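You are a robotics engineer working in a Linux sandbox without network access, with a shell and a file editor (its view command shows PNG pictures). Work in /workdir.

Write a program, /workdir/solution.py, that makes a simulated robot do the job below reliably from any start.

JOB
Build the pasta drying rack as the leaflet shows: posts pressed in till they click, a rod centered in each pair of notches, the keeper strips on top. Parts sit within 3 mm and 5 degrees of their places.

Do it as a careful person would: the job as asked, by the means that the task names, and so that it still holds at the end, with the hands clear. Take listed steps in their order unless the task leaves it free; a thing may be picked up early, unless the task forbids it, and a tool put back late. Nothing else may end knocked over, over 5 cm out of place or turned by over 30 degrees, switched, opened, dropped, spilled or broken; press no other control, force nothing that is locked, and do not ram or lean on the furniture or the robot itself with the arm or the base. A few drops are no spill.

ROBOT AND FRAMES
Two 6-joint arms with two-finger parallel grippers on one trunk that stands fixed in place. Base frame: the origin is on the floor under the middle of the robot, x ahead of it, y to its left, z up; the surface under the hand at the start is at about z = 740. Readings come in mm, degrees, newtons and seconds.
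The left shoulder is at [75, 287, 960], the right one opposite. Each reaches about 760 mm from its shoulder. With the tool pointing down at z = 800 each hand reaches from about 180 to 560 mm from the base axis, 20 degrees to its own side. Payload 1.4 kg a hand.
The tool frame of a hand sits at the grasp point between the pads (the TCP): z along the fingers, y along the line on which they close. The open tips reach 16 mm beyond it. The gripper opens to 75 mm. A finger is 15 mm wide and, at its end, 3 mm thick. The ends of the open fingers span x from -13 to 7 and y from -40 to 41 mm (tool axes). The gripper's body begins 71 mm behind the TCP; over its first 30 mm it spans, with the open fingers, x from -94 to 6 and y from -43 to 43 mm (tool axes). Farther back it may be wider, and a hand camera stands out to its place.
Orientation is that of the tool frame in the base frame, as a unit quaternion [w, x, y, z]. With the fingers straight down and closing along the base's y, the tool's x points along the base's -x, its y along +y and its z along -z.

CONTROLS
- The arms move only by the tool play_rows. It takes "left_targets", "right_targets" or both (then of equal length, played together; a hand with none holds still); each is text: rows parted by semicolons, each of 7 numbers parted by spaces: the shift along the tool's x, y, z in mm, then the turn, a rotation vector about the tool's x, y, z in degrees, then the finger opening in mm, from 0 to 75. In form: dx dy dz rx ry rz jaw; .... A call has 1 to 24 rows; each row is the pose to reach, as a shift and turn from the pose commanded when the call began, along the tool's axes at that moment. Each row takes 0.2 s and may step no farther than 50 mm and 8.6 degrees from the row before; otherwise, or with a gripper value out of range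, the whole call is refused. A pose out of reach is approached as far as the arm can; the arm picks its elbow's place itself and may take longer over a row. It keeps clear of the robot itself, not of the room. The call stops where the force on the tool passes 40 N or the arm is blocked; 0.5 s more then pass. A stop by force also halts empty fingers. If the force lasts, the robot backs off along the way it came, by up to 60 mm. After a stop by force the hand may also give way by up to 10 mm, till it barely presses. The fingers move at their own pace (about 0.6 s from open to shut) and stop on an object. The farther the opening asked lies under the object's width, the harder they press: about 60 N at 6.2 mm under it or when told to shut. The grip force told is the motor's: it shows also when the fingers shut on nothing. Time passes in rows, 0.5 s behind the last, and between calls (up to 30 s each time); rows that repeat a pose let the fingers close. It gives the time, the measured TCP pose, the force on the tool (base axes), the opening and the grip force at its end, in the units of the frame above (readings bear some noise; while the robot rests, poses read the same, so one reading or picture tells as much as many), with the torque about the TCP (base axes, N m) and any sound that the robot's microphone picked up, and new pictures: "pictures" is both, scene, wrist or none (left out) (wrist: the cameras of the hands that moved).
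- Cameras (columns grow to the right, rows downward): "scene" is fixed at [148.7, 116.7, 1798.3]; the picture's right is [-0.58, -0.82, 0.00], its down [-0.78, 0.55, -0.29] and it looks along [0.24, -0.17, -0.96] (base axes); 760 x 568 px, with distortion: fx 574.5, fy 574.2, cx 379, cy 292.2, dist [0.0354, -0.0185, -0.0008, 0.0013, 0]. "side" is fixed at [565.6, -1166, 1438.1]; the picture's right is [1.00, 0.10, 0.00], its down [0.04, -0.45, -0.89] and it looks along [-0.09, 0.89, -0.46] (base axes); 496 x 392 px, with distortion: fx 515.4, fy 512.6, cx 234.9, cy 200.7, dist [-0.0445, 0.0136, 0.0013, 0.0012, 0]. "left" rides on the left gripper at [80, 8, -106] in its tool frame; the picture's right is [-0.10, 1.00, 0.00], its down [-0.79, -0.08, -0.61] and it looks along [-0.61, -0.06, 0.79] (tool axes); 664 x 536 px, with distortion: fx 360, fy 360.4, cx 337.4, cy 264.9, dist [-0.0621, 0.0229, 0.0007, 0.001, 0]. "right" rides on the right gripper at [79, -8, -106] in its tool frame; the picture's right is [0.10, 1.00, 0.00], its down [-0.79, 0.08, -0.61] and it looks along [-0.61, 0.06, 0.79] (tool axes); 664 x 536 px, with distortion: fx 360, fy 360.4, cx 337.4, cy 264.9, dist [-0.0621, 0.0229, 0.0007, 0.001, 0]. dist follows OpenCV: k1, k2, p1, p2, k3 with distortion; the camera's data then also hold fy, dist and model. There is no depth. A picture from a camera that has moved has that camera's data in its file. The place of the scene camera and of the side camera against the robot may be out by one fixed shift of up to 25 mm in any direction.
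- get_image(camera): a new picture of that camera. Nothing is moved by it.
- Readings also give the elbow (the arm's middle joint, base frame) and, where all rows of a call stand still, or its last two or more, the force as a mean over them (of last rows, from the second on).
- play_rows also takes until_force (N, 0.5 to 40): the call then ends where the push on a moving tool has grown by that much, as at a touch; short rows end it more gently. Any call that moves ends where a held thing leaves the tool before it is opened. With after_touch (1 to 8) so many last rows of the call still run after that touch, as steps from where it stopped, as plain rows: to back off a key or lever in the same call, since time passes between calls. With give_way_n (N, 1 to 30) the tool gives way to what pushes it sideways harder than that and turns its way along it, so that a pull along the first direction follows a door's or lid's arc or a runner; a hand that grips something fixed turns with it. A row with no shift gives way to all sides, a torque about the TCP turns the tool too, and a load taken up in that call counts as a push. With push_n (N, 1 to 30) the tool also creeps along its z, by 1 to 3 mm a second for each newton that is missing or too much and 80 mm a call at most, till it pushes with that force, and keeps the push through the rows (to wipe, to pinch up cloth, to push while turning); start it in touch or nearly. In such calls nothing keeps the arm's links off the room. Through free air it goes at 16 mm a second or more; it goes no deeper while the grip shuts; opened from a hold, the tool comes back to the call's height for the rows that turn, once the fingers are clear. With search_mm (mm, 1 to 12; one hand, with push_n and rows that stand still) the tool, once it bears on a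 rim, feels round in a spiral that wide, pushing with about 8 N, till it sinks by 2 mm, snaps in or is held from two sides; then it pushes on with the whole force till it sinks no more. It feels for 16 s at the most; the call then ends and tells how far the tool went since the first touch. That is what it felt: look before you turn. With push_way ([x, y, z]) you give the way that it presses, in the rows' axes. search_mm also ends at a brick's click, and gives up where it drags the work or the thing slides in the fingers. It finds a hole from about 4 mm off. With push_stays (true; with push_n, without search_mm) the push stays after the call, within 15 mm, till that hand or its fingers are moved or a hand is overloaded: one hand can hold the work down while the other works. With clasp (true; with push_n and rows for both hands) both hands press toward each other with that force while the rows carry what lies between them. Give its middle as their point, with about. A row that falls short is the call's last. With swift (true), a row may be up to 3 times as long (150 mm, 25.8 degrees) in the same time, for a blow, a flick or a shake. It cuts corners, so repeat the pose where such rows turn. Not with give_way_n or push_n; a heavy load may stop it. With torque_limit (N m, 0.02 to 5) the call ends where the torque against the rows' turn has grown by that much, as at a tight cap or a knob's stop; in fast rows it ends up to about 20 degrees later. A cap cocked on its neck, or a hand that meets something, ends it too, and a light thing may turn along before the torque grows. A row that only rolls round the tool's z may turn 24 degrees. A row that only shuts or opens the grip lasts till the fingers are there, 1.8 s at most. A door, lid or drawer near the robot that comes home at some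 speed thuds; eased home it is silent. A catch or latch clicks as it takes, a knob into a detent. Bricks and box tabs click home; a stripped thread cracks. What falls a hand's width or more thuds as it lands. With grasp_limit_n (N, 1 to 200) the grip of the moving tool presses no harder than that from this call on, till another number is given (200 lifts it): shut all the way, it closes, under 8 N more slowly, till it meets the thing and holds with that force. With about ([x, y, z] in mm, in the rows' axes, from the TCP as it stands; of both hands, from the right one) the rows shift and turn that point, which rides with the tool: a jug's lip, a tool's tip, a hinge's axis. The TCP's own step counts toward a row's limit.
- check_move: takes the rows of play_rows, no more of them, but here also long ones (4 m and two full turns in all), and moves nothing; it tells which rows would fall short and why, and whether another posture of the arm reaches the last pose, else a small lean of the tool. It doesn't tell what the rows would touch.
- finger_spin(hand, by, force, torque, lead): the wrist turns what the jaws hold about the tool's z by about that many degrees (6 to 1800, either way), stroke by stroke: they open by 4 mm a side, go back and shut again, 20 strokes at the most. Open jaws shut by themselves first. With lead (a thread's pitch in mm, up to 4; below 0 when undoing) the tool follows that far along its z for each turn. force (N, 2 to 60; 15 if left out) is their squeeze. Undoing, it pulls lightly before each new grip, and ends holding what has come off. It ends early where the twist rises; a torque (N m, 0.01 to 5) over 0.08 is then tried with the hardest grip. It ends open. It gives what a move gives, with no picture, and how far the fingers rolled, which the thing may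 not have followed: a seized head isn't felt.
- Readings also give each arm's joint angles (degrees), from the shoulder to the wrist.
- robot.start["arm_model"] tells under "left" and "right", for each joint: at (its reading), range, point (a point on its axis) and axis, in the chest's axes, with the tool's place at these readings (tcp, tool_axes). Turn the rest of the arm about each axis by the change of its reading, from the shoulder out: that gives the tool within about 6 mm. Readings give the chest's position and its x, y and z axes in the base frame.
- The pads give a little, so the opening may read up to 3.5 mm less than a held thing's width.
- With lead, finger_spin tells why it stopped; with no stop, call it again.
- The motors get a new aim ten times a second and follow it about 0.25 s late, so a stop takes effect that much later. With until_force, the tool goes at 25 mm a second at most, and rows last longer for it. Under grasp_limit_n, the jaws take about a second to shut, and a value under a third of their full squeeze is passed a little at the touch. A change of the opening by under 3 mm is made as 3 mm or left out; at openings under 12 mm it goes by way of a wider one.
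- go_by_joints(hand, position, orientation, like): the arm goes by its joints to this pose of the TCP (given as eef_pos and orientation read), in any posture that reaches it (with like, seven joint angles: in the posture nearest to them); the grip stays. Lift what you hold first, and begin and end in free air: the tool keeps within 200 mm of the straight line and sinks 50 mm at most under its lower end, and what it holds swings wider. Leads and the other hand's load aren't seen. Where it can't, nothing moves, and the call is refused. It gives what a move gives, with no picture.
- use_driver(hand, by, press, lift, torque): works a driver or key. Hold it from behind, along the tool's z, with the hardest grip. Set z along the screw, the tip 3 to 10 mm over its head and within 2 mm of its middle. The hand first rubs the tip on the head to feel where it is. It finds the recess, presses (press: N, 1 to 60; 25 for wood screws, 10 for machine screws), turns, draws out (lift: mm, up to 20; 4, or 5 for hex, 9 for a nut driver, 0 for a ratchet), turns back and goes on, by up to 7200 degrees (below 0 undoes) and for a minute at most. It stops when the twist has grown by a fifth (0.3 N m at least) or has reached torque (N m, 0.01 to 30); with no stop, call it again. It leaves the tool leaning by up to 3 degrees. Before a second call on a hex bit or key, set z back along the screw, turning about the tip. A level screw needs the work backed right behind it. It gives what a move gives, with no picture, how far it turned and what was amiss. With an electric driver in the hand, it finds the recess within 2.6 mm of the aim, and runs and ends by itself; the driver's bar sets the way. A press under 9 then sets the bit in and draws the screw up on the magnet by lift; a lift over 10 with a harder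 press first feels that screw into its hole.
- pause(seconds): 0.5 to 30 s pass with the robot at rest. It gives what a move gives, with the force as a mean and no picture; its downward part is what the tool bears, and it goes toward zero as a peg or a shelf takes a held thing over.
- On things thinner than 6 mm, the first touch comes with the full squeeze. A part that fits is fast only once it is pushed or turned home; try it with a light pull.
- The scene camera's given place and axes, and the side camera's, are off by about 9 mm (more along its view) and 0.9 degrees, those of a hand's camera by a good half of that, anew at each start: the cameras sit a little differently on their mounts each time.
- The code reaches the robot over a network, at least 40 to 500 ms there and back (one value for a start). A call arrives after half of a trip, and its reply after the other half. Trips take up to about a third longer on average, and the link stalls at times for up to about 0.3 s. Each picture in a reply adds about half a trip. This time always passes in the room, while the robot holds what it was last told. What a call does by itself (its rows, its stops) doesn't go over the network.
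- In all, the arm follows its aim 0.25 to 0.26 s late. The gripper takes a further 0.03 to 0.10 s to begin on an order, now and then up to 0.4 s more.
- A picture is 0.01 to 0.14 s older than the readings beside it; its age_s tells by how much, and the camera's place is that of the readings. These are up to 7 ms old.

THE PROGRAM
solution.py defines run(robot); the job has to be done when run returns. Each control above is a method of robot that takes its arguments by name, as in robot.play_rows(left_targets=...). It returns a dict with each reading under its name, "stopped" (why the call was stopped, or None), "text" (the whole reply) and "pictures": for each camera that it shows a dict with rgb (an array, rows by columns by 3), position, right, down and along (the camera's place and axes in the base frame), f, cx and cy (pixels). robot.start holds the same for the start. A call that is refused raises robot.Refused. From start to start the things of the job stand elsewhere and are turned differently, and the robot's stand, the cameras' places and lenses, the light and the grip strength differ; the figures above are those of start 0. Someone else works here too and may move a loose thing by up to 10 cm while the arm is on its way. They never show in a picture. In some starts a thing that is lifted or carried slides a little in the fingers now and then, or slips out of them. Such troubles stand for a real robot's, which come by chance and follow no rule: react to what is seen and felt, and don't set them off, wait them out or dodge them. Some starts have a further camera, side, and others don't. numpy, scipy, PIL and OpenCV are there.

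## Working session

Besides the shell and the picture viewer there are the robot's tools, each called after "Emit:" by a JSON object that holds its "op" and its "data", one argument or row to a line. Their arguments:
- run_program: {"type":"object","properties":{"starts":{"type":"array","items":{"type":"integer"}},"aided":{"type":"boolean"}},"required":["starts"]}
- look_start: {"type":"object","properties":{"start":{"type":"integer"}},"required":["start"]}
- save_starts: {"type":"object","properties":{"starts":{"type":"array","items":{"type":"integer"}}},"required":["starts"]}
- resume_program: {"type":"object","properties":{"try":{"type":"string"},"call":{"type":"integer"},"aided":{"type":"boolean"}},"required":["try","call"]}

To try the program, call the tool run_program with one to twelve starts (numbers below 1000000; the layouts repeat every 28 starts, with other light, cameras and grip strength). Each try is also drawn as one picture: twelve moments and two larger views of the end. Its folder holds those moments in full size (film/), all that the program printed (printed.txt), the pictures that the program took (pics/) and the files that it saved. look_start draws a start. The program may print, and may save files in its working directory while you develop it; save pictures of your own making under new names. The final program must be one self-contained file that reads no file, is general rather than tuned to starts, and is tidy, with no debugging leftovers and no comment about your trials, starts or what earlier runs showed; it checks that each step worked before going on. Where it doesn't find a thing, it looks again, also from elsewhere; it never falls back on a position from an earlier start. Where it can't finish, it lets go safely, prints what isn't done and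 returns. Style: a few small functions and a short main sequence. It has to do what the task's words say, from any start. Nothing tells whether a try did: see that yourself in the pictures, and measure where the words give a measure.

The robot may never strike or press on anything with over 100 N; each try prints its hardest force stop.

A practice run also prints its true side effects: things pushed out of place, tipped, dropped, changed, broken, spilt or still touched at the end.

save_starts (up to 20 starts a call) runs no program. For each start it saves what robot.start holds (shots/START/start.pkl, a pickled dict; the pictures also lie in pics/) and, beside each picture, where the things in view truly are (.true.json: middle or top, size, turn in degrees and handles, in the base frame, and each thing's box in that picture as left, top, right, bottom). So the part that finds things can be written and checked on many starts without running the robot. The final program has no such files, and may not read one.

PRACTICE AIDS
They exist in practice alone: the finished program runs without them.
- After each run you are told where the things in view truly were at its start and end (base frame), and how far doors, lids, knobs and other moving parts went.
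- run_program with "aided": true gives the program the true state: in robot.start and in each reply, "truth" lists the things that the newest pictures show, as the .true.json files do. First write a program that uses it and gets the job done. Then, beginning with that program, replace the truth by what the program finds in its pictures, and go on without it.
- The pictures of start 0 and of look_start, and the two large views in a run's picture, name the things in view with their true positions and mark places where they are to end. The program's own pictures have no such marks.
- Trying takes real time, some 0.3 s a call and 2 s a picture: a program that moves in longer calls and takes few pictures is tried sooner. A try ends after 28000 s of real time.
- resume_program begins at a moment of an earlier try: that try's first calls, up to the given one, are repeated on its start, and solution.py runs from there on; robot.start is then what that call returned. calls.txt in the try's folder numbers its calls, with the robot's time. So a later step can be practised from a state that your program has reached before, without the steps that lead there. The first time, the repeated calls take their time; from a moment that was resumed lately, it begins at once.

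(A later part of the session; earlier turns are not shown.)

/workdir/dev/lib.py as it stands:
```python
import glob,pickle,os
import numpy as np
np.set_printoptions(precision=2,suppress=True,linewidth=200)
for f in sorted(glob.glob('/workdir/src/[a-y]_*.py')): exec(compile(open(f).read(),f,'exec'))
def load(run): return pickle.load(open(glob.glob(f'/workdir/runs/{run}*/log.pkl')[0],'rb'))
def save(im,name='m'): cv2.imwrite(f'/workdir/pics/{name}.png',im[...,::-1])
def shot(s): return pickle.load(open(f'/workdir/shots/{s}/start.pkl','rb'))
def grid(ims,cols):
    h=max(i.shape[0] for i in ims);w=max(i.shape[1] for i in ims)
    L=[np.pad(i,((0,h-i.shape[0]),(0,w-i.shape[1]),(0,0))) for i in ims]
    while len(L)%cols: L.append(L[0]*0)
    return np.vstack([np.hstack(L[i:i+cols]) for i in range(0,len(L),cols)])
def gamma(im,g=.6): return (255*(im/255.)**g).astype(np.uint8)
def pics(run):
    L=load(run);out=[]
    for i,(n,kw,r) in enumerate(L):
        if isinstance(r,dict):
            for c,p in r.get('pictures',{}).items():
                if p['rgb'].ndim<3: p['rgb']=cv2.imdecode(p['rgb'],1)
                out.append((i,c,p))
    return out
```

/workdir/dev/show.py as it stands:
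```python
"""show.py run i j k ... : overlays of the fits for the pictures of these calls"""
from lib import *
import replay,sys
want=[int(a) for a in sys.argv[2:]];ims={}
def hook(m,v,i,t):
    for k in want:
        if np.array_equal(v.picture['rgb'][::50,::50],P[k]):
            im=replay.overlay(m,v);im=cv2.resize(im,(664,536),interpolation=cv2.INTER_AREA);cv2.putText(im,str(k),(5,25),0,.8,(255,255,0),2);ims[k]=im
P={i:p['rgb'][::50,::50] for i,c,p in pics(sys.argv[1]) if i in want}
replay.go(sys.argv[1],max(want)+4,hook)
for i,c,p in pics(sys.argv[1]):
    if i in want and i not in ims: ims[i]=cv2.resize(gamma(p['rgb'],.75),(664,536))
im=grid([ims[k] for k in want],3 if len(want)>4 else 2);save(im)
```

Emit:
{"op": "run_program", "data": {
  "starts": [123,124,125,126,127,128,130,131,132,133,134,135]
}}

```text
start 123: the program ran to its end; ended at 1793 s after 907 calls; force stops 0; side effects: none; picture: runs/024_start123/film.png
truly, at the start (base frame, mm): pasta rack base middle [504.0, 105.0, 753.0], turned -91.0 degrees; notched rail middle [371.0, 99.0, 751.0], turned -93.0 degrees; keeper strip middle [470.0, -114.0, 746.0], turned 0.0 degrees; notched rail middle [291.0, 205.0, 751.0], turned -85.0 degrees; keeper strip middle [483.0, -199.0, 746.0], turned 175.0 degrees; drying rod middle [411.0, 477.0, 758.0], turned -90.0 degrees; drying rod middle [446.0, 477.0, 758.0], turned -90.0 degrees; drying rod middle [481.0, 477.0, 758.0], turned -90.0 degrees; drying rod middle [516.0, 477.0, 758.0], turned -90.0 degrees; drying rod middle [549.0, 477.0, 758.0], turned -90.0 degrees; drying rod middle [586.0, 477.0, 758.0], turned -90.0 degrees; drying rod middle [621.0, 477.0, 758.0], turned -90.0 degrees; drying rod middle [654.0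, 477.0, 758.0], turned -90.0 degrees; drying rod middle [691.0, 477.0, 758.0], turned -90.0 degrees; rack post middle [344.0, -301.0, 872.0], turned -86.0 degrees; rack post middle [414.0, -297.0, 872.0], turned -86.0 degrees
truly, at the end (base frame, mm): pasta rack base middle [357.0, 125.0, 753.0], turned -91.0 degrees; notched rail middle [419.0, 124.0, 968.0], turned -91.0 degrees; keeper strip middle [295.0, 126.0, 985.0], turned 89.0 degrees; notched rail middle [294.0, 126.0, 968.0], turned -91.0 degrees; keeper strip middle [419.0, 124.0, 985.0], turned -91.0 degrees; drying rod middle [355.0, -3.0, 972.0], turned 179.0 degrees; drying rod middle [354.0, 29.0, 972.0], turned 179.0 degrees; drying rod middle [356.0, 61.0, 973.0], turned 179.0 degrees; drying rod middle [356.0, 93.0, 972.0], turned 179.0 degrees; drying rod middle [356.0, 126.0, 972.0], turned 179.0 degrees; drying rod middle [357.0, 158.0, 972.0], turned 179.0 degrees; drying rod middle [358.0, 189.0, 972.0], turned 179.0 degrees; drying rod middle [358.0, 222.0, 972.0], turned 179.0 degrees; drying rod middle [360.0, 253.0, 972.0], turned 179.0 degrees; rack post middle [297.0, 286.0, 875.0], turned 11.0 degrees; rack post middle [416.0, -36.0, 875.0], turned -51.0 degrees
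The rack is built. | troubles 1 real 2324 cpu 232

start 124: the program ran to its end; ended at 1179 s after 738 calls; force stops 0; side effects: none; picture: runs/024_start124/film.png
truly, at the start (base frame, mm): pasta rack base middle [471.0, -25.0, 753.0], turned -87.0 degrees; notched rail middle [334.0, -65.0, 751.0], turned -91.0 degrees; keeper strip middle [565.0, -274.0, 746.0], turned 1.0 degrees; notched rail middle [278.0, -60.0, 751.0], turned -92.0 degrees; keeper strip middle [455.0, -347.0, 746.0], turned 0.0 degrees; drying rod middle [300.0, 276.0, 758.0], turned -81.0 degrees; drying rod middle [335.0, 282.0, 758.0], turned -81.0 degrees; drying rod middle [369.0, 287.0, 758.0], turned -81.0 degrees; drying rod middle [404.0, 293.0, 758.0], turned -81.0 degrees; drying rod middle [436.0, 298.0, 758.0], turned -81.0 degrees; drying rod middle [473.0, 304.0, 758.0], turned -81.0 degrees; drying rod middle [507.0, 310.0, 758.0], turned -81.0 degrees; drying rod middle [539.0, 316.0, 758.0], turned -81.0 degrees; drying rod middle [576.0, 322.0, 758.0], turned -81.0 degrees; rack post middle [361.0, -417.0, 872.0], turned -104.0 degrees; rack post middle [429.0, -433.0, 872.0], turned -104.0 degrees
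truly, at the end (base frame, mm): pasta rack base middle [347.0, -34.0, 753.0], turned -87.0 degrees; notched rail middle [409.0, -30.0, 968.0], turned -86.0 degrees; keeper strip middle [409.0, -30.0, 985.0], turned 94.0 degrees; notched rail middle [285.0, -37.0, 968.0], turned -87.0 degrees; keeper strip middle [285.0, -38.0, 985.0], turned 93.0 degrees; drying rod middle [344.0, -2.0, 972.0], turned 3.0 degrees; drying rod middle [349.0, -98.0, 973.0], turned 3.0 degrees; drying rod middle [355.0, -162.0, 972.0], turned 3.0 degrees; drying rod middle [354.0, -130.0, 972.0], turned 3.0 degrees; drying rod middle [350.0, -66.0, 972.0], turned 3.0 degrees; drying rod middle [348.0, -34.0, 972.0], turned 3.0 degrees; drying rod middle [344.0, 30.0, 973.0], turned 3.0 degrees; drying rod middle [342.0, 62.0, 973.0], turned 3.0 degrees; drying rod middle [340.0, 94.0, 972.0], turned 3.0 degrees; rack post middle [295.0, -197.0, 875.0], turned -67.0 degrees; rack post middle [275.0, 122.0, 875.0], turned -30.0 degrees
The rack is built. | troubles 0 real 1648 cpu 212

start 125: the program ran to its end; ended at 1913 s after 1078 calls; force stops 0; side effects: none; picture: runs/024_start125/film.png
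truly, at the start (base frame, mm): pasta rack base middle [376.0, 157.0, 753.0], turned -93.0 degrees; notched rail middle [246.0, 160.0, 751.0], turned -90.0 degrees; keeper strip middle [406.0, -77.0, 746.0], turned -4.0 degrees; notched rail middle [173.0, 183.0, 751.0], turned 89.0 degrees; keeper strip middle [415.0, -134.0, 746.0], turned 2.0 degrees; drying rod middle [225.0, 531.0, 758.0], turned -101.0 degrees; drying rod middle [260.0, 524.0, 758.0], turned -101.0 degrees; drying rod middle [294.0, 518.0, 758.0], turned -101.0 degrees; drying rod middle [328.0, 511.0, 758.0], turned -101.0 degrees; drying rod middle [360.0, 504.0, 758.0], turned -101.0 degrees; drying rod middle [397.0, 497.0, 758.0], turned -101.0 degrees; drying rod middle [431.0, 490.0, 758.0], turned -101.0 degrees; drying rod middle [463.0, 484.0, 758.0], turned -101.0 degrees; drying rod middle [500.0, 477.0, 758.0], turned -101.0 degrees; rack post middle [325.0, -257.0, 872.0], turned -83.0 degrees; rack post middle [394.0, -249.0, 872.0], turned -83.0 degrees
truly, at the end (base frame, mm): pasta rack base middle [348.0, 165.0, 753.0], turned -88.0 degrees; notched rail middle [410.0, 167.0, 968.0], turned -88.0 degrees; keeper strip middle [411.0, 167.0, 993.0], turned -88.0 degrees; notched rail middle [286.0, 163.0, 968.0], turned 92.0 degrees; keeper strip middle [415.0, -134.0, 746.0], turned 2.0 degrees; drying rod middle [345.0, 293.0, 972.0], turned -178.0 degrees; drying rod middle [346.0, 261.0, 972.0], turned -178.0 degrees; drying rod middle [352.0, 133.0, 972.0], turned -178.0 degrees; drying rod middle [354.0, 37.0, 972.0], turned -178.0 degrees; drying rod middle [353.0, 69.0, 972.0], turned -178.0 degrees; drying rod middle [351.0, 101.0, 972.0], turned -178.0 degrees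; drying rod middle [348.0, 229.0, 972.0], turned -178.0 degrees; drying rod middle [350.0, 201.0, 983.0], turned -178.0 degrees; drying rod middle [347.0, 197.0, 972.0], turned -178.0 degrees; rack post middle [281.0, 323.0, 875.0], turned 20.0 degrees; rack post middle [405.0, 327.0, 875.0], turned -47.0 degrees
Not done: 1 rods to place, 2 strips to place | troubles 20 real 2965 cpu 529

start 126: the program ran to its end; ended at 1271 s after 739 calls; force stops 0; side effects: none; picture: runs/024_start126/film.png
truly, at the start (base frame, mm): pasta rack base middle [463.0, 167.0, 753.0], turned -83.0 degrees; notched rail middle [299.0, 149.0, 751.0], turned -92.0 degrees; keeper strip middle [436.0, -79.0, 746.0], turned 7.0 degrees; notched rail middle [240.0, 186.0, 751.0], turned -87.0 degrees; keeper strip middle [219.0, -193.0, 746.0], turned -87.0 degrees; drying rod middle [288.0, 494.0, 758.0], turned -88.0 degrees; drying rod middle [323.0, 496.0, 758.0], turned -88.0 degrees; drying rod middle [358.0, 497.0, 758.0], turned -88.0 degrees; drying rod middle [393.0, 498.0, 758.0], turned -88.0 degrees; drying rod middle [425.0, 500.0, 758.0], turned -88.0 degrees; drying rod middle [463.0, 501.0, 758.0], turned -88.0 degrees; drying rod middle [498.0, 503.0, 758.0], turned -88.0 degrees; drying rod middle [530.0, 504.0, 758.0], turned -88.0 degrees; drying rod middle [568.0, 506.0, 758.0], turned -88.0 degrees; rack post middle [361.0, -225.0, 872.0], turned -78.0 degrees; rack post middle [429.0, -209.0, 872.0], turned -77.0 degrees
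truly, at the end (base frame, mm): pasta rack base middle [359.0, 166.0, 753.0], turned -88.0 degrees; notched rail middle [297.0, 164.0, 968.0], turned -88.0 degrees; keeper strip middle [421.0, 168.0, 985.0], turned -88.0 degrees; notched rail middle [421.0, 168.0, 968.0], turned -88.0 degrees; keeper strip middle [297.0, 164.0, 985.0], turned -88.0 degrees; drying rod middle [355.0, 262.0, 973.0], turned -178.0 degrees; drying rod middle [362.0, 70.0, 972.0], turned -178.0 degrees; drying rod middle [364.0, 38.0, 972.0], turned -178.0 degrees; drying rod middle [360.0, 134.0, 972.0], turned -178.0 degrees; drying rod middle [360.0, 198.0, 973.0], turned -178.0 degrees; drying rod middle [361.0, 102.0, 972.0], turned -178.0 degrees; drying rod middle [360.0, 166.0, 972.0], turned -178.0 degrees; drying rod middle [357.0, 230.0, 972.0], turned -178.0 degrees; drying rod middle [355.0, 295.0, 973.0], turned -178.0 degrees; rack post middle [292.0, 324.0, 875.0], turned 13.0 degrees; rack post middle [302.0, 5.0, 875.0], turned -60.0 degrees
The rack is built. | troubles 0 real 1721 cpu 208

start 127: the program ran to its end; ended at 1228 s after 730 calls; force stops 0; side effects: none; picture: runs/024_start127/film.png
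truly, at the start (base frame, mm): pasta rack base middle [449.0, 25.0, 753.0], turned -97.0 degrees; notched rail middle [289.0, 6.0, 751.0], turned -87.0 degrees; keeper strip middle [388.0, -206.0, 746.0], turned 1.0 degrees; notched rail middle [227.0, 28.0, 751.0], turned -93.0 degrees; keeper strip middle [404.0, -259.0, 746.0], turned 1.0 degrees; drying rod middle [281.0, 369.0, 758.0], turned -93.0 degrees; drying rod middle [316.0, 367.0, 758.0], turned -93.0 degrees; drying rod middle [351.0, 365.0, 758.0], turned -93.0 degrees; drying rod middle [386.0, 363.0, 758.0], turned -93.0 degrees; drying rod middle [418.0, 361.0, 758.0], turned -93.0 degrees; drying rod middle [456.0, 359.0, 758.0], turned -93.0 degrees; drying rod middle [491.0, 357.0, 758.0], turned -93.0 degrees; drying rod middle [523.0, 356.0, 758.0], turned -93.0 degrees; drying rod middle [561.0, 353.0, 758.0], turned -93.0 degrees; rack post middle [375.0, -387.0, 872.0], turned -87.0 degrees; rack post middle [445.0, -383.0, 872.0], turned -87.0 degrees
truly, at the end (base frame, mm): pasta rack base middle [365.0, 33.0, 753.0], turned -92.0 degrees; notched rail middle [303.0, 34.0, 968.0], turned -92.0 degrees; keeper strip middle [303.0, 35.0, 985.0], turned 88.0 degrees; notched rail middle [427.0, 30.0, 968.0], turned -92.0 degrees; keeper strip middle [427.0, 31.0, 985.0], turned 88.0 degrees; drying rod middle [370.0, 160.0, 972.0], turned 178.0 degrees; drying rod middle [368.0, 97.0, 972.0], turned 178.0 degrees; drying rod middle [363.0, -32.0, 972.0], turned 178.0 degrees; drying rod middle [361.0, -96.0, 972.0], turned 178.0 degrees; drying rod middle [362.0, -64.0, 972.0], turned 178.0 degrees; drying rod middle [364.0, 0.0, 972.0], turned 178.0 degrees; drying rod middle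 [365.0, 33.0, 972.0], turned 178.0 degrees; drying rod middle [366.0, 64.0, 972.0], turned 178.0 degrees; drying rod middle [368.0, 128.0, 972.0], turned 178.0 degrees; rack post middle [422.0, -129.0, 875.0], turned -42.0 degrees; rack post middle [298.0, -125.0, 875.0], turned -33.0 degrees
The rack is built. | troubles 0 real 1755 cpu 203

start 128: the program ran to its end; ended at 1400 s after 825 calls; force stops 0; side effects: none; picture: runs/024_start128/film.png
truly, at the start (base frame, mm): pasta rack base middle [418.0, 155.0, 753.0], turned -101.0 degrees; notched rail middle [265.0, 143.0, 751.0], turned -92.0 degrees; keeper strip middle [371.0, -76.0, 746.0], turned -2.0 degrees; notched rail middle [206.0, 218.0, 751.0], turned -89.0 degrees; keeper strip middle [389.0, -144.0, 746.0], turned -2.0 degrees; drying rod middle [298.0, 467.0, 758.0], turned -64.0 degrees; drying rod middle [330.0, 482.0, 758.0], turned -64.0 degrees; drying rod middle [361.0, 497.0, 758.0], turned -64.0 degrees; drying rod middle [393.0, 512.0, 758.0], turned -64.0 degrees; drying rod middle [422.0, 527.0, 758.0], turned -64.0 degrees; drying rod middle [456.0, 543.0, 758.0], turned -64.0 degrees; drying rod middle [488.0, 558.0, 758.0], turned -64.0 degrees; drying rod middle [517.0, 572.0, 758.0], turned -64.0 degrees; drying rod middle [551.0, 588.0, 758.0], turned -64.0 degrees; rack post middle [269.0, -250.0, 872.0], turned -82.0 degrees; rack post middle [339.0, -239.0, 872.0], turned -81.0 degrees
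truly, at the end (base frame, mm): pasta rack base middle [359.0, 156.0, 753.0], turned -91.0 degrees; notched rail middle [297.0, 157.0, 968.0], turned -91.0 degrees; keeper strip middle [296.0, 158.0, 985.0], turned -91.0 degrees; notched rail middle [420.0, 155.0, 968.0], turned 89.0 degrees; keeper strip middle [421.0, 154.0, 985.0], turned -91.0 degrees; drying rod middle [357.0, 60.0, 972.0], turned 179.0 degrees; drying rod middle [358.0, 28.0, 972.0], turned 179.0 degrees; drying rod middle [358.0, 91.0, 972.0], turned 179.0 degrees; drying rod middle [359.0, 124.0, 973.0], turned 179.0 degrees; drying rod middle [360.0, 156.0, 972.0], turned 179.0 degrees; drying rod middle [359.0, 188.0, 972.0], turned 179.0 degrees; drying rod middle [361.0, 220.0, 972.0], turned 179.0 degrees; drying rod middle [361.0, 252.0, 972.0], turned 179.0 degrees; drying rod middle [362.0, 284.0, 972.0], turned 179.0 degrees; rack post middle [300.0, 317.0, 875.0], turned -22.0 degrees; rack post middle [424.0, 314.0, 875.0], turned -41.0 degrees
The rack is built. | troubles 0 real 1941 cpu 224

start 130: the program ran to its end; ended at 1358 s after 837 calls; force stops 0; side effects: none; picture: runs/024_start130/film.png
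truly, at the start (base frame, mm): pasta rack base middle [616.0, -8.0, 753.0], turned -91.0 degrees; notched rail middle [407.0, -3.0, 751.0], turned -92.0 degrees; keeper strip middle [480.0, -57.0, 746.0], turned 85.0 degrees; notched rail middle [331.0, -25.0, 751.0], turned -94.0 degrees; keeper strip middle [497.0, -282.0, 746.0], turned -6.0 degrees; drying rod middle [352.0, 384.0, 758.0], turned -107.0 degrees; drying rod middle [385.0, 374.0, 758.0], turned -107.0 degrees; drying rod middle [418.0, 364.0, 758.0], turned -107.0 degrees; drying rod middle [452.0, 354.0, 758.0], turned -107.0 degrees; drying rod middle [483.0, 344.0, 758.0], turned -107.0 degrees; drying rod middle [519.0, 333.0, 758.0], turned -107.0 degrees; drying rod middle [552.0, 323.0, 758.0], turned -107.0 degrees; drying rod middle [583.0, 313.0, 758.0], turned -107.0 degrees; drying rod middle [619.0, 302.0, 758.0], turned -107.0 degrees; rack post middle [349.0, -387.0, 872.0], turned -102.0 degrees; rack post middle [417.0, -401.0, 872.0], turned -102.0 degrees
truly, at the end (base frame, mm): pasta rack base middle [386.0, -7.0, 753.0], turned -91.0 degrees; notched rail middle [449.0, -7.0, 968.0], turned -91.0 degrees; keeper strip middle [449.0, -7.0, 985.0], turned 89.0 degrees; notched rail middle [325.0, -6.0, 968.0], turned -91.0 degrees; keeper strip middle [325.0, -5.0, 985.0], turned 89.0 degrees; drying rod middle [385.0, -7.0, 972.0], turned 179.0 degrees; drying rod middle [385.0, -71.0, 972.0], turned 179.0 degrees; drying rod middle [384.0, -135.0, 972.0], turned 179.0 degrees; drying rod middle [386.0, -103.0, 972.0], turned 179.0 degrees; drying rod middle [386.0, -39.0, 972.0], turned 179.0 degrees; drying rod middle [387.0, 26.0, 972.0], turned 179.0 degrees;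 drying rod middle [388.0, 57.0, 972.0], turned 179.0 degrees; drying rod middle [387.0, 89.0, 972.0], turned 179.0 degrees; drying rod middle [388.0, 122.0, 972.0], turned 179.0 degrees; rack post middle [446.0, -168.0, 875.0], turned -70.0 degrees; rack post middle [322.0, -166.0, 875.0], turned -73.0 degrees
The rack is built. | troubles 1 real 1915 cpu 233

start 131: the program ran to its end; ended at 1198 s after 768 calls; force stops 0; side effects: none; picture: runs/024_start131/film.png
truly, at the start (base frame, mm): pasta rack base middle [526.0, -47.0, 753.0], turned -95.0 degrees; notched rail middle [323.0, -66.0, 751.0], turned -94.0 degrees; keeper strip middle [462.0, -285.0, 746.0], turned -1.0 degrees; notched rail middle [266.0, 56.0, 751.0], turned -89.0 degrees; keeper strip middle [497.0, -330.0, 746.0], turned 2.0 degrees; drying rod middle [325.0, 360.0, 758.0], turned -97.0 degrees; drying rod middle [360.0, 356.0, 758.0], turned -97.0 degrees; drying rod middle [395.0, 352.0, 758.0], turned -97.0 degrees; drying rod middle [430.0, 348.0, 758.0], turned -97.0 degrees; drying rod middle [462.0, 344.0, 758.0], turned -97.0 degrees; drying rod middle [499.0, 340.0, 758.0], turned -97.0 degrees; drying rod middle [534.0, 336.0, 758.0], turned -97.0 degrees; drying rod middle [566.0, 332.0, 758.0], turned -97.0 degrees; drying rod middle [603.0, 327.0, 758.0], turned -97.0 degrees; rack post middle [373.0, -466.0, 872.0], turned -85.0 degrees; rack post middle [443.0, -459.0, 872.0], turned -85.0 degrees
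truly, at the end (base frame, mm): pasta rack base middle [358.0, -39.0, 753.0], turned -89.0 degrees; notched rail middle [419.0, -38.0, 968.0], turned -89.0 degrees; keeper strip middle [296.0, -40.0, 985.0], turned 91.0 degrees; notched rail middle [295.0, -39.0, 968.0], turned -90.0 degrees; keeper strip middle [420.0, -38.0, 985.0], turned 91.0 degrees; drying rod middle [357.0, -38.0, 972.0], turned -179.0 degrees; drying rod middle [358.0, -135.0, 972.0], turned -179.0 degrees; drying rod middle [358.0, -166.0, 972.0], turned -179.0 degrees; drying rod middle [358.0, -103.0, 972.0], turned -179.0 degrees; drying rod middle [358.0, -70.0, 972.0], turned -179.0 degrees; drying rod middle [358.0, -7.0, 972.0], turned -179.0 degrees; drying rod middle [358.0, 25.0, 973.0], turned -179.0 degrees; drying rod middle [358.0, 57.0, 973.0], turned -179.0 degrees; drying rod middle [355.0, 90.0, 972.0], turned -179.0 degrees; rack post middle [418.0, 122.0, 875.0], turned -1.0 degrees; rack post middle [297.0, -200.0, 875.0], turned -41.0 degrees
The rack is built. | troubles 0 real 1674 cpu 186

start 132: the program ran to its end; ended at 1322 s after 747 calls; force stops 0; side effects: none; picture: runs/024_start132/film.png
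truly, at the start (base frame, mm): pasta rack base middle [467.0, 36.0, 753.0], turned -91.0 degrees; notched rail middle [321.0, 66.0, 751.0], turned -89.0 degrees; keeper strip middle [563.0, -227.0, 746.0], turned 178.0 degrees; notched rail middle [253.0, -29.0, 751.0], turned -82.0 degrees; keeper strip middle [441.0, -280.0, 746.0], turned 0.0 degrees; drying rod middle [334.0, 413.0, 758.0], turned -98.0 degrees; drying rod middle [369.0, 408.0, 758.0], turned -98.0 degrees; drying rod middle [404.0, 403.0, 758.0], turned -98.0 degrees; drying rod middle [438.0, 398.0, 758.0], turned -98.0 degrees; drying rod middle [471.0, 394.0, 758.0], turned -98.0 degrees; drying rod middle [508.0, 388.0, 758.0], turned -98.0 degrees; drying rod middle [542.0, 383.0, 758.0], turned -98.0 degrees; drying rod middle [574.0, 379.0, 758.0], turned -98.0 degrees; drying rod middle [611.0, 373.0, 758.0], turned -98.0 degrees; rack post middle [302.0, -415.0, 872.0], turned -75.0 degrees; rack post middle [369.0, -396.0, 872.0], turned -75.0 degrees
truly, at the end (base frame, mm): pasta rack base middle [346.0, 34.0, 753.0], turned -90.0 degrees; notched rail middle [284.0, 35.0, 968.0], turned -90.0 degrees; keeper strip middle [408.0, 33.0, 985.0], turned -90.0 degrees; notched rail middle [408.0, 33.0, 968.0], turned -90.0 degrees; keeper strip middle [285.0, 35.0, 985.0], turned 90.0 degrees; drying rod middle [346.0, 2.0, 972.0], turned 180.0 degrees; drying rod middle [346.0, -62.0, 972.0], turned 179.0 degrees; drying rod middle [345.0, -94.0, 972.0], turned 179.0 degrees; drying rod middle [346.0, -30.0, 972.0], turned 180.0 degrees; drying rod middle [347.0, 34.0, 973.0], turned 179.0 degrees; drying rod middle [347.0, 66.0, 972.0], turned 179.0 degrees; drying rod middle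 [346.0, 98.0, 972.0], turned 180.0 degrees; drying rod middle [348.0, 130.0, 972.0], turned 180.0 degrees; drying rod middle [348.0, 162.0, 973.0], turned 180.0 degrees; rack post middle [407.0, -127.0, 875.0], turned -22.0 degrees; rack post middle [410.0, 193.0, 875.0], turned 29.0 degrees
The rack is built. | troubles 0 real 1753 cpu 188

start 133: the program ran to its end; ended at 1225 s after 764 calls; force stops 0; side effects: none; picture: runs/024_start133/film.png
truly, at the start (base frame, mm): pasta rack base middle [525.0, -24.0, 753.0], turned -90.0 degrees; notched rail middle [361.0, -67.0, 751.0], turned -97.0 degrees; keeper strip middle [477.0, -280.0, 746.0], turned 1.0 degrees; notched rail middle [292.0, -56.0, 751.0], turned -92.0 degrees; keeper strip middle [519.0, -330.0, 746.0], turned 2.0 degrees; drying rod middle [344.0, 276.0, 758.0], turned -65.0 degrees; drying rod middle [376.0, 291.0, 758.0], turned -65.0 degrees; drying rod middle [408.0, 305.0, 758.0], turned -65.0 degrees; drying rod middle [439.0, 320.0, 758.0], turned -65.0 degrees; drying rod middle [469.0, 333.0, 758.0], turned -65.0 degrees; drying rod middle [503.0, 349.0, 758.0], turned -65.0 degrees; drying rod middle [535.0, 363.0, 758.0], turned -65.0 degrees; drying rod middle [565.0, 377.0, 758.0], turned -65.0 degrees; drying rod middle [599.0, 392.0, 758.0], turned -65.0 degrees; rack post middle [311.0, -416.0, 872.0], turned -119.0 degrees; rack post middle [372.0, -451.0, 872.0], turned -119.0 degrees
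truly, at the end (base frame, mm): pasta rack base middle [359.0, -25.0, 753.0], turned -90.0 degrees; notched rail middle [421.0, -24.0, 968.0], turned -90.0 degrees; keeper strip middle [296.0, -25.0, 985.0], turned 90.0 degrees; notched rail middle [296.0, -25.0, 968.0], turned -90.0 degrees; keeper strip middle [420.0, -24.0, 985.0], turned 90.0 degrees; drying rod middle [358.0, -25.0, 972.0], turned 0.0 degrees; drying rod middle [358.0, -121.0, 972.0], turned 0.0 degrees; drying rod middle [360.0, -153.0, 972.0], turned 0.0 degrees; drying rod middle [359.0, -89.0, 972.0], turned 0.0 degrees; drying rod middle [358.0, -57.0, 972.0], turned 0.0 degrees; drying rod middle [359.0, 8.0, 972.0], turned 0.0 degrees; drying rod middle [359.0, 104.0, 972.0], turned 0.0 degrees; drying rod middle [359.0, 39.0, 972.0], turned 0.0 degrees; drying rod middle [359.0, 72.0, 972.0], turned 0.0 degrees; rack post middle [421.0, -184.0, 875.0], turned -70.0 degrees; rack post middle [297.0, -185.0, 875.0], turned -72.0 degrees
The rack is built. | troubles 1 real 1744 cpu 210

start 134: the program ran to its end; ended at 1495 s after 770 calls; force stops 0; side effects: none; picture: runs/024_start134/film.png
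truly, at the start (base frame, mm): pasta rack base middle [479.0, 139.0, 753.0], turned -90.0 degrees; notched rail middle [356.0, 108.0, 751.0], turned -89.0 degrees; keeper strip middle [483.0, -124.0, 746.0], turned -3.0 degrees; notched rail middle [291.0, 100.0, 751.0], turned -97.0 degrees; keeper strip middle [449.0, -183.0, 746.0], turned 4.0 degrees; drying rod middle [282.0, 482.0, 758.0], turned -88.0 degrees; drying rod middle [317.0, 483.0, 758.0], turned -88.0 degrees; drying rod middle [352.0, 484.0, 758.0], turned -88.0 degrees; drying rod middle [387.0, 485.0, 758.0], turned -88.0 degrees; drying rod middle [420.0, 486.0, 758.0], turned -88.0 degrees; drying rod middle [457.0, 487.0, 758.0], turned -88.0 degrees; drying rod middle [492.0, 488.0, 758.0], turned -88.0 degrees; drying rod middle [525.0, 489.0, 758.0], turned -88.0 degrees; drying rod middle [562.0, 490.0, 758.0], turned -88.0 degrees; rack post middle [448.0, -260.0, 872.0], turned -96.0 degrees; rack post middle [517.0, -267.0, 872.0], turned -96.0 degrees
truly, at the end (base frame, mm): pasta rack base middle [345.0, 139.0, 753.0], turned -90.0 degrees; notched rail middle [283.0, 139.0, 968.0], turned -90.0 degrees; keeper strip middle [407.0, 140.0, 985.0], turned 90.0 degrees; notched rail middle [407.0, 139.0, 968.0], turned -90.0 degrees; keeper strip middle [283.0, 138.0, 985.0], turned 90.0 degrees; drying rod middle [344.0, 203.0, 972.0], turned 180.0 degrees; drying rod middle [344.0, 106.0, 972.0], turned -180.0 degrees; drying rod middle [344.0, 42.0, 972.0], turned -180.0 degrees; drying rod middle [344.0, 11.0, 972.0], turned 180.0 degrees; drying rod middle [346.0, 74.0, 973.0], turned -180.0 degrees; drying rod middle [345.0, 138.0, 973.0], turned -180.0 degrees; drying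 rod middle [344.0, 171.0, 972.0], turned 180.0 degrees; drying rod middle [345.0, 235.0, 972.0], turned 180.0 degrees; drying rod middle [345.0, 267.0, 972.0], turned -180.0 degrees; rack post middle [283.0, 299.0, 875.0], turned -65.0 degrees; rack post middle [283.0, -21.0, 875.0], turned -60.0 degrees
The rack is built. | troubles 0 real 1953 cpu 215

start 135: the program ran to its end; ended at 1315 s after 753 calls; force stops 0; side effects: none; picture: runs/024_start135/film.png
truly, at the start (base frame, mm): pasta rack base middle [461.0, 134.0, 753.0], turned 90.0 degrees; notched rail middle [297.0, 167.0, 751.0], turned -90.0 degrees; keeper strip middle [426.0, -74.0, 746.0], turned 0.0 degrees; notched rail middle [235.0, 163.0, 751.0], turned -92.0 degrees; keeper strip middle [597.0, -283.0, 746.0], turned -4.0 degrees; drying rod middle [248.0, 479.0, 758.0], turned -92.0 degrees; drying rod middle [283.0, 477.0, 758.0], turned -92.0 degrees; drying rod middle [318.0, 476.0, 758.0], turned -92.0 degrees; drying rod middle [353.0, 475.0, 758.0], turned -92.0 degrees; drying rod middle [386.0, 474.0, 758.0], turned -92.0 degrees; drying rod middle [423.0, 473.0, 758.0], turned -92.0 degrees; drying rod middle [458.0, 472.0, 758.0], turned -92.0 degrees; drying rod middle [491.0, 471.0, 758.0], turned -92.0 degrees; drying rod middle [528.0, 470.0, 758.0], turned -92.0 degrees; rack post middle [400.0, -203.0, 872.0], turned -80.0 degrees; rack post middle [469.0, -190.0, 872.0], turned -80.0 degrees
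truly, at the end (base frame, mm): pasta rack base middle [355.0, 151.0, 753.0], turned 90.0 degrees; notched rail middle [417.0, 151.0, 968.0], turned -90.0 degrees; keeper strip middle [292.0, 151.0, 985.0], turned 90.0 degrees; notched rail middle [292.0, 151.0, 968.0], turned -90.0 degrees; keeper strip middle [417.0, 151.0, 985.0], turned 90.0 degrees; drying rod middle [354.0, 279.0, 973.0], turned -180.0 degrees; drying rod middle [354.0, 247.0, 973.0], turned -180.0 degrees; drying rod middle [355.0, 87.0, 972.0], turned -180.0 degrees; drying rod middle [355.0, 23.0, 972.0], turned -180.0 degrees; drying rod middle [355.0, 55.0, 972.0], turned -180.0 degrees; drying rod middle [353.0, 215.0, 972.0], turned -180.0 degrees; drying rod middle [354.0, 119.0, 973.0], turned -180.0 degrees; drying rod middle [355.0, 151.0, 973.0], turned -180.0 degrees; drying rod middle [355.0, 183.0, 972.0], turned -180.0 degrees; rack post middle [291.0, 311.0, 875.0], turned -54.0 degrees; rack post middle [294.0, -9.0, 875.0], turned -51.0 degrees
The rack is built. | troubles 0 real 1757 cpu 199
```

```bash
cd /workdir; grep -nE "fill |: |examined|gone|audit|realigned|aside" runs/024_start125/dev.txt | cut -d: -f2- | cut -c1-140 | sed -n 1,75p; for s in 123 130 133; do echo == $s; grep -E ": " runs/024_start$s/dev.txt; done
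```

```text
[30 78] fill post [160.  62.] left 3.3 [175.   0.   0.] [-0.57  0.   -0.82] t 78.3
[59 123] fill post [-160.   62.] right 1.0 [175.   0.   0.] [-0.87  0.   -0.5 ] t 123.0
[132 253] aside rail left 0.4 [374.19 502.13 775.05] 3.5 [-15.26   0.     8.44] [-0.09  0.   -1.  ]
[187 351] fill post [160. -62.] left 3.6 [175.   0.   0.] [-0.5   0.   -0.87] t 351.4
[220 417] fill post [-160.  -62.] right 1.2 [175.   0.   0.] [-0.87  0.   -0.5 ] t 416.9
[294 551] fill rail [  0. -62.] left 5.4 [-40.28   0.     9.2 ] [-0.64  0.   -0.77] t 550.6
[326 594] aside rail left 13.0 [359.61 433.61 775.05] 3.6 [-16.    -2.78  18.37] [ 0.    0.17 -0.98]
[350 654] fill rail [ 0. 62.] left 3.6 [-9.35  0.    9.5 ] [-0.57  0.   -0.82] t 654.2
[389 723] fill rod [-128.    0.] left 1.1 [-2.39  0.    6.58] [ 0.34  0.   -0.94] t 723.2
[419 765] fill rod [-96.   0.] left 1.0 [-2.96  0.    6.34] [ 0.42  0.   -0.91] t 764.7
[455 818] fill rod [-64.   0.] left 1.0 [-2.96  0.    6.34] [ 0.42  0.   -0.91] t 818.2
[484 866] fill rod [-32.   0.] left 1.1 [-2.96  0.    6.34] [ 0.42  0.   -0.91] t 865.5
[513 909] fill rod [0. 0.] left 1.1 [9.04 0.   6.34] [ 0.42  0.   -0.91] t 908.9
[542 952] fill rod [32.  0.] left 1.1 [-2.96  0.    6.34] [ 0.42  0.   -0.91] t 951.7
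[572 998] fill: a rod does not sit right
[572 998] fill rod [32.  0.] left 1.4 [-3.5   0.    6.06] [ 0.5   0.   -0.87] t 997.9
[608 1060] fill rod [64.  0.] left 1.2 [9.61 0.   6.58] [ 0.34  0.   -0.94] t 1059.7
[634 1108]   realigned 12 1
[638 1116]   realigned 8 7
[664 1162] fill rod [96.  0.] left 1.2 [-2.96  0.    6.34] [ 0.42  0.   -0.91] t 1162.4
[694 1222] fill rod [128.   0.] left 1.3 [9.04 0.   6.34] [ 0.42  0.   -0.91] t 1221.9
[735 1294]   realigned -8 2
[737 1304]   audit rod 133 50
[737 1304]   audit rod 123 27
[746 1327]   examined rod False 81 2 [435.89 300.04 778.04] [ 0.99  0.01 -0.15] [0.15 0.02 0.99]
[753 1358] fill strip [  0. -62.] left 6.4 [-39.85   0.    14.5 ] [-0.57  0.   -0.82] t 1358.3
[861 1516] fill: a strip does not go in
[861 1516] fill strip [  0. -62.] left 2.6 [-38.82  -0.    12.79] [-0.67 -0.   -0.75] t 1515.8
[965 1694] fill: a strip does not go in
[965 1694] fill strip [  0. -62.] left 2.0 [-38.36   0.15  11.97] [-0.72 -0.01 -0.69] t 1693.8
[1072 1866] fill: a strip does not go in
[1072 1866] fill: no way to bring a strip to its place
[1072 1866] fill: no way to bring a strip to its place
[1072 1866] fill: no way to bring a strip to its place
[1072 1866] fill: no way to bring a strip to its place
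[1072 1866] fill: no way to bring a strip to its place
[1072 1866] fill: no way to bring a strip to its place
[1072 1866] fill: no way to bring a strip to its place
[1072 1866] fill: no way to bring a strip to its place
[1072 1866] fill: no way to bring a strip to its place
[1072 1866] fill: no way to bring a strip to its place
[1072 1866] fill: no way to bring a strip to its place
[1072 1866] fill: no way to bring a strip to its place
[1072 1866] fill: no way to bring a strip to its place
[1072 1866] put_down: no place to put a strip down
[1072 1866] put_down: no place to put a strip down
[1072 1866] put_down: no place to put a strip down
[1078 1912] Not done: 1 rods to place, 2 strips to place
== 123
[371 783] fill: a post does not go in
== 130
[380 679] fill: a move ended early: stopped in row 5 (left hand): the held thing left the tool; the commanded pose is now the measured one
== 133
[605 994] fill: missed a rod
```

```bash
cd /workdir; awk -F'[][ ]' '$2>=542 && $2<=664' runs/024_start125/dev.txt | cut -c1-130 | grep -vE "grasp miss|watch" | head -90
```

```text
[542 952]   refit 0 rod [ 172. 2265.] [ 125. 1997.] [ True  True]
[542 952]   sits rod 1.59 0.37 True
[542 952] fill rod [32.  0.] left 1.1 [-2.96  0.    6.34] [ 0.42  0.   -0.91] t 951.7
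[547 964]   refit 0 rod [129. 658.] [105. 572.] [False  True]
[551 970]   shut [ 0.71 -0.61  0.09 -0.41  0.31  0.04] 10.7
[554 972]   refit 0 rod [ 69. 667.] [ 57. 579.] [False  True]
[554 972]   in hand [-3.63  0.09  5.75] [ 0.42 -0.   -0.91] 10.7
[559 980]   refit 0 rod [ 164. 2273.] [ 124. 1873.] [ True  True]
[559 980]   in hand [-3.61  0.13  6.03] [ 0.42 -0.   -0.91] 10.7
[562 986]   over [ 0.26 15.81] [ 0.17 -0.02  0.17]
[563 987]   down 3 [0.33 2.77] [ 1.1 -0.4  2.2]
[564 988]   down -1.5 [0.57 0.73] [ 2.5 -0.5  4.6]
[567 988]   refit 0 rod [ 148. 2173.] [  87. 1690.] [False  True]
[567 988]   refit 1 rod [ 149. 2173.] [  90. 1692.] [False  True]
[567 988]   refit 2 rod [ 149. 2173.] [  87. 1695.] [False  True]
[567 988]   refit 3 rod [  74. 2207.] [  44. 1699.] [False  True]
[567 988]   in hand [-3.02  0.14  5.97] [ 0.42 -0.   -0.91] 10.7
[572 998]   refit 0 rod [ 231. 2337.] [ 160. 1914.] [ True  True]
[572 998]   refit 1 rod [ 237. 2339.] [ 143. 1915.] [False  True]
[572 998]   refit 2 rod [ 237. 2340.] [ 144. 1919.] [False  True]
[572 998]   refit 3 rod [ 196. 2390.] [ 177. 1924.] [ True  True]
[572 998]   sits rod 32.87 0.29 True
[572 998] fill: a rod does not sit right
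[572 998]   sits post 0.23 0.25 True
[572 998]   sits post 0.16 0.13 True
[572 998]   sits post 0.26 0.61 True
[572 998]   sits post 0.08 0.3 True
[572 998]   sits rail 0.69 0.28 True
[572 998]   sits rail 0.51 0.42 True
[572 998]   sits rod 1.07 0.31 True
[572 998]   sits rod 1.97 0.32 True
[572 998]   sits rod 1.55 0.2 True
[572 998]   sits rod 0.94 0.01 True
[572 998]   sits rod 1.0 0.0 True
[572 998] fill rod [32.  0.] left 1.4 [-3.5   0.    6.06] [ 0.5   0.   -0.87] t 997.9
[576 1009]   refit 0 rod [ 107. 1486.] [  59. 1199.] [False  True]
[576 1009]   refit 1 rod [  77. 1469.] [  49. 1184.] [False  True]
[576 1009]   refit 2 rod [  77. 1469.] [  48. 1189.] [False  True]
[576 1009]   refit 3 rod [  85. 1471.] [  49. 1196.] [False  True]
[580 1019]   shut [ 0.35 -0.32 -0.1   0.08  0.24 -0.04] 10.7
[583 1021]   refit 0 rod [  53. 1330.] [  37. 1097.] [False  True]
[583 1021]   in hand [-3.85  0.08  5.72] [ 0.5  -0.   -0.87] 10.7
[587 1025]   refit 0 rod [ 190. 2255.] [ 121. 1676.] [False  True]
[587 1025]   refit 1 rod [ 189. 2255.] [ 124. 1678.] [False  True]
[587 1025]   refit 2 rod [ 189. 2256.] [ 121. 1681.] [False  True]
[587 1025]   refit 3 rod [ 188. 2256.] [ 124. 1681.] [False  True]
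[587 1025]   in hand [-4.62  0.12  6.06] [ 0.5  -0.   -0.87] 10.7
[590 1034]   over [ 0.35 16.05] [-0.09  0.02  0.08]
[591 1036]   down 3 [ 2.46 13.02] [ 2.1 -1.3  8.3]
[592 1038]   down 30 [ 1.95 27.74] [-2.7  0.4 -3.8]
[595 1038]   refit 0 rod [ 189. 2259.] [ 149. 1646.] [ True  True]
[595 1038]   refit 1 rod [ 212. 2246.] [ 163. 1645.] [ True  True]
[595 1038]   refit 2 rod [ 212. 2246.] [ 164. 1645.] [ True  True]
[595 1038]   refit 3 rod [ 212. 2246.] [ 165. 1646.] [ True  True]
[595 1038]   in hand [-3.83  0.09 18.26] [ 0.51  0.   -0.86] 10.7
[598 1048]   over [ 0.57 13.71] [0.07 0.09 0.15]
[599 1050]   down 3 [0.58 3.81] [ 1.9 -2.   2.7]
[600 1051]   down -1.5 [0.57 0.24] [ 2.  -1.   3.8]
[603 1051]   refit 0 rod [ 136. 2262.] [  82. 1601.] [ True  True]
[603 1051]   refit 1 rod [ 136. 2269.] [  82. 1606.] [ True  True]
[603 1051]   refit 2 rod [ 136. 2266.] [  82. 1610.] [ True  True]
[603 1051]   refit 3 rod [ 100. 2302.] [  57. 1616.] [ True  True]
[603 1051]   in hand [-3.79  0.1  18.21] [ 0.51  0.   -0.86] 10.7
[608 1060]   refit 0 rod [ 191. 2369.] [ 137. 1756.] [ True  True]
[608 1060]   refit 1 rod [ 191. 2369.] [ 136. 1759.] [ True  True]
[608 1060]   refit 2 rod [ 191. 2371.] [ 136. 1754.] [ True  True]
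[608 1060]   refit 3 rod [ 106. 2416.] [  65. 1754.] [ True  True]
[608 1060]   sits rod 1.12 0.28 True
[608 1060] fill rod [64.  0.] left 1.2 [9.61 0.   6.58] [ 0.34  0.   -0.94] t 1059.7
[612 1075]   refit 0 rod [126. 803.] [125. 627.] [ True False]
[616 1081]   shut [ 0.68 -0.94 -0.65  0.25 -0.13 -0.02] 10.7
[619 1083]   refit 0 rod [ 62. 803.] [ 59. 629.] [ True False]
[619 1083]   in hand [8.46 0.23 6.57] [ 0.35  0.   -0.94] 10.7
[624 1093]   refit 0 rod [ 185. 2501.] [ 163. 1788.] [ True False]
[624 1093]   refit 1 rod [ 186. 2501.] [ 163. 1788.] [ True False]
[624 1093]   refit 2 rod [ 186. 2501.] [ 163. 1786.] [ True False]
[624 1093]   refit 3 rod [ 187. 2500.] [ 162. 1786.] [ True False]
[624 1093]   in hand [8.52 0.21 6.54] [ 0.34  0.   -0.94] 10.7
[629 1105]   over [ 0.86 16.8 ] [-0.05 -0.27  0.03]
[630 1107]   down 3 [1.47 5.5 ] [1.9 0.9 1.4]
[631 1108]   down -1.5 [2.43 2.25] [ 0.8 -0.7  1.1]
[634 1108]   realigned 12 1
[634 1108]   refit 0 rod [ 149. 2279.] [ 122. 1589.] [ True False]
[634 1108]   refit 1 rod [ 163. 2278.] [ 144. 1591.] [ True False]
[634 1108]   refit 2 rod [ 163. 2277.] [ 144. 1588.] [ True False]
[634 1108]   refit 3 rod [ 104. 2292.] [  70. 1589.] [ True False]
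[634 1108]   in hand [16.27  0.12  5.12] [ 0.35  0.   -0.94] 10.7
[635 1116]   down 30 [ 6.09 28.69] [-3.3  0.5 -4.2]
[638 1116]   realigned 8 7
[638 1116]   refit 0 rod [ 187. 2433.] [ 164. 1757.] [ True False]
```

```bash
cd /workdir; awk -F'[][ ]' '$2>=730 && $2<=753' runs/024_start125/dev.txt | cut -c1-130 | grep -vE "grasp miss|watch" | awk '{printf "%s;", $0} END {print ""}' | sed 's/  */ /g' | cut -c1-3500
```

```text
[730 1286] refit 0 rod [ 120. 2031.] [ 98. 1322.] [ True False];[730 1286] refit 1 rod [ 120. 2031.] [ 99. 1323.] [ True False];[730 1286] refit 2 rod [ 120. 2031.] [ 99. 1322.] [ True False];[730 1286] refit 3 rod [ 119. 2032.] [ 101. 1323.] [ True False];[730 1286] in hand [9.13 0.05 5.83] [ 0.44 -0. -0.9 ] 10.7;[735 1294] refit 0 rod [ 185. 2214.] [ 139. 1481.] [ True False];[735 1294] realigned -8 2;[735 1294] refit 1 rod [ 137. 2222.] [ 90. 1479.] [ True False];[735 1294] refit 2 rod [ 130. 2222.] [ 84. 1478.] [ True False];[735 1294] refit 3 rod [ 130. 2222.] [ 84. 1476.] [ True False];[735 1294] sits rod 0.19 0.61 True;[737 1304] audit rod 133 50;[737 1304] audit rod 123 27;[739 1308] sits rod 0.42 0.41 True;[739 1308] sits rod 0.75 -0.19 True;[739 1308] sits rod 0.72 0.32 True;[739 1308] sits rod 1.05 0.04 True;[739 1308] sits rod 1.5 0.07 True;[739 1308] sits rod 0.7 -0.13 True;[739 1308] sits rod 0.89 0.1 True;[744 1319] fit rod 76 0.54;[744 1319] peak 1.26 [448.77 308.77 760. ] 174;[744 1319] peak 1.17 [444.55 293.65 760. ] 8;[744 1319] peak 1.16 [263. 233. 760.] 90;[744 1319] peak 1.0 [367.67 300.77 760. ] 178;[744 1319] peak 0.99 [338.86 581.78 760. ] 166;[744 1319] peak 0.91 [344.4 259.46 760. ] 54;[744 1319] peak 0.91 [353.25 225.34 760. ] 78;[744 1319] peak 1.4 [344. 290. 984.7] 0;[744 1319] peak 0.93 [348.92 306. 984.7 ] 168;[744 1319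] peak 0.93 [227. 215. 984.7] 90;[744 1319] fit rod 12 1.0;[744 1319] fit rod 14 1.0;[746 1327] refit 0 rod [ 104. 1089.] [ 24. 988.] [False True];[746 1327] refit 1 rod [ 104. 1089.] [ 24. 988.] [False True];[746 1327] examined rod False 81 2 [435.89 300.04 778.04] [ 0.99 0.01 -0.15] [0.15 0.02 0.99];[746 1327] fit rod 6 0.54;[746 1327] fit rod 77 0.29;[746 1327] peak 1.72 [312.25 436.48 760. ] 168;[746 1327] peak 1.71 [436.72 560.31 760. ] 168;[746 1327] peak 1.23 [377.47 526.9 760. ] 78;[746 1327] pale 0.39542085813222666;[746 1327] pale 0.3761693887933981;[746 1327] pale 0.40771263942669994;[750 1346] fit rod 14 0.5;[753 1358] fit rod 29 0.98;[753 1358] fit rod 29 0.69;[753 1358] sits post 0.23 0.37 True;[753 1358] sits post 0.14 0.11 True;[753 1358] sits post 0.27 0.58 True;[753 1358] sits post 0.11 0.27 True;[753 1358] sits rail 0.74 0.23 True;[753 1358] sits rail 0.41 0.51 True;[753 1358] sits rod 0.26 0.22 True;[753 1358] sits rod 0.62 0.07 True;[753 1358] sits rod 1.5 0.1 True;[753 1358] sits rod 0.84 0.22 True;[753 1358] sits rod 1.11 0.03 True;[753 1358] sits rod 1.7 1.35 True;[753 1358] sits rod 1.64 0.09 True;[753 1358] sits rod 0.89 -0.03 True;[753 1358] sits rod 0.89 0.09 True;[753 1358] fill strip [ 0. -62.] left 6.4 [-39.85 0. 14.5 ] [-0.57 0. -0.82] t 1358.3;
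```

```bash
cd /workdir/dev; export PYTHONPATH=$PYTHONPATH:/workdir/dev OMP_NUM_THREADS=1 OPENBLAS_NUM_THREADS=1; timeout 560 python show.py 024_start125 570 571 593 594
```

```text
(no output)
```

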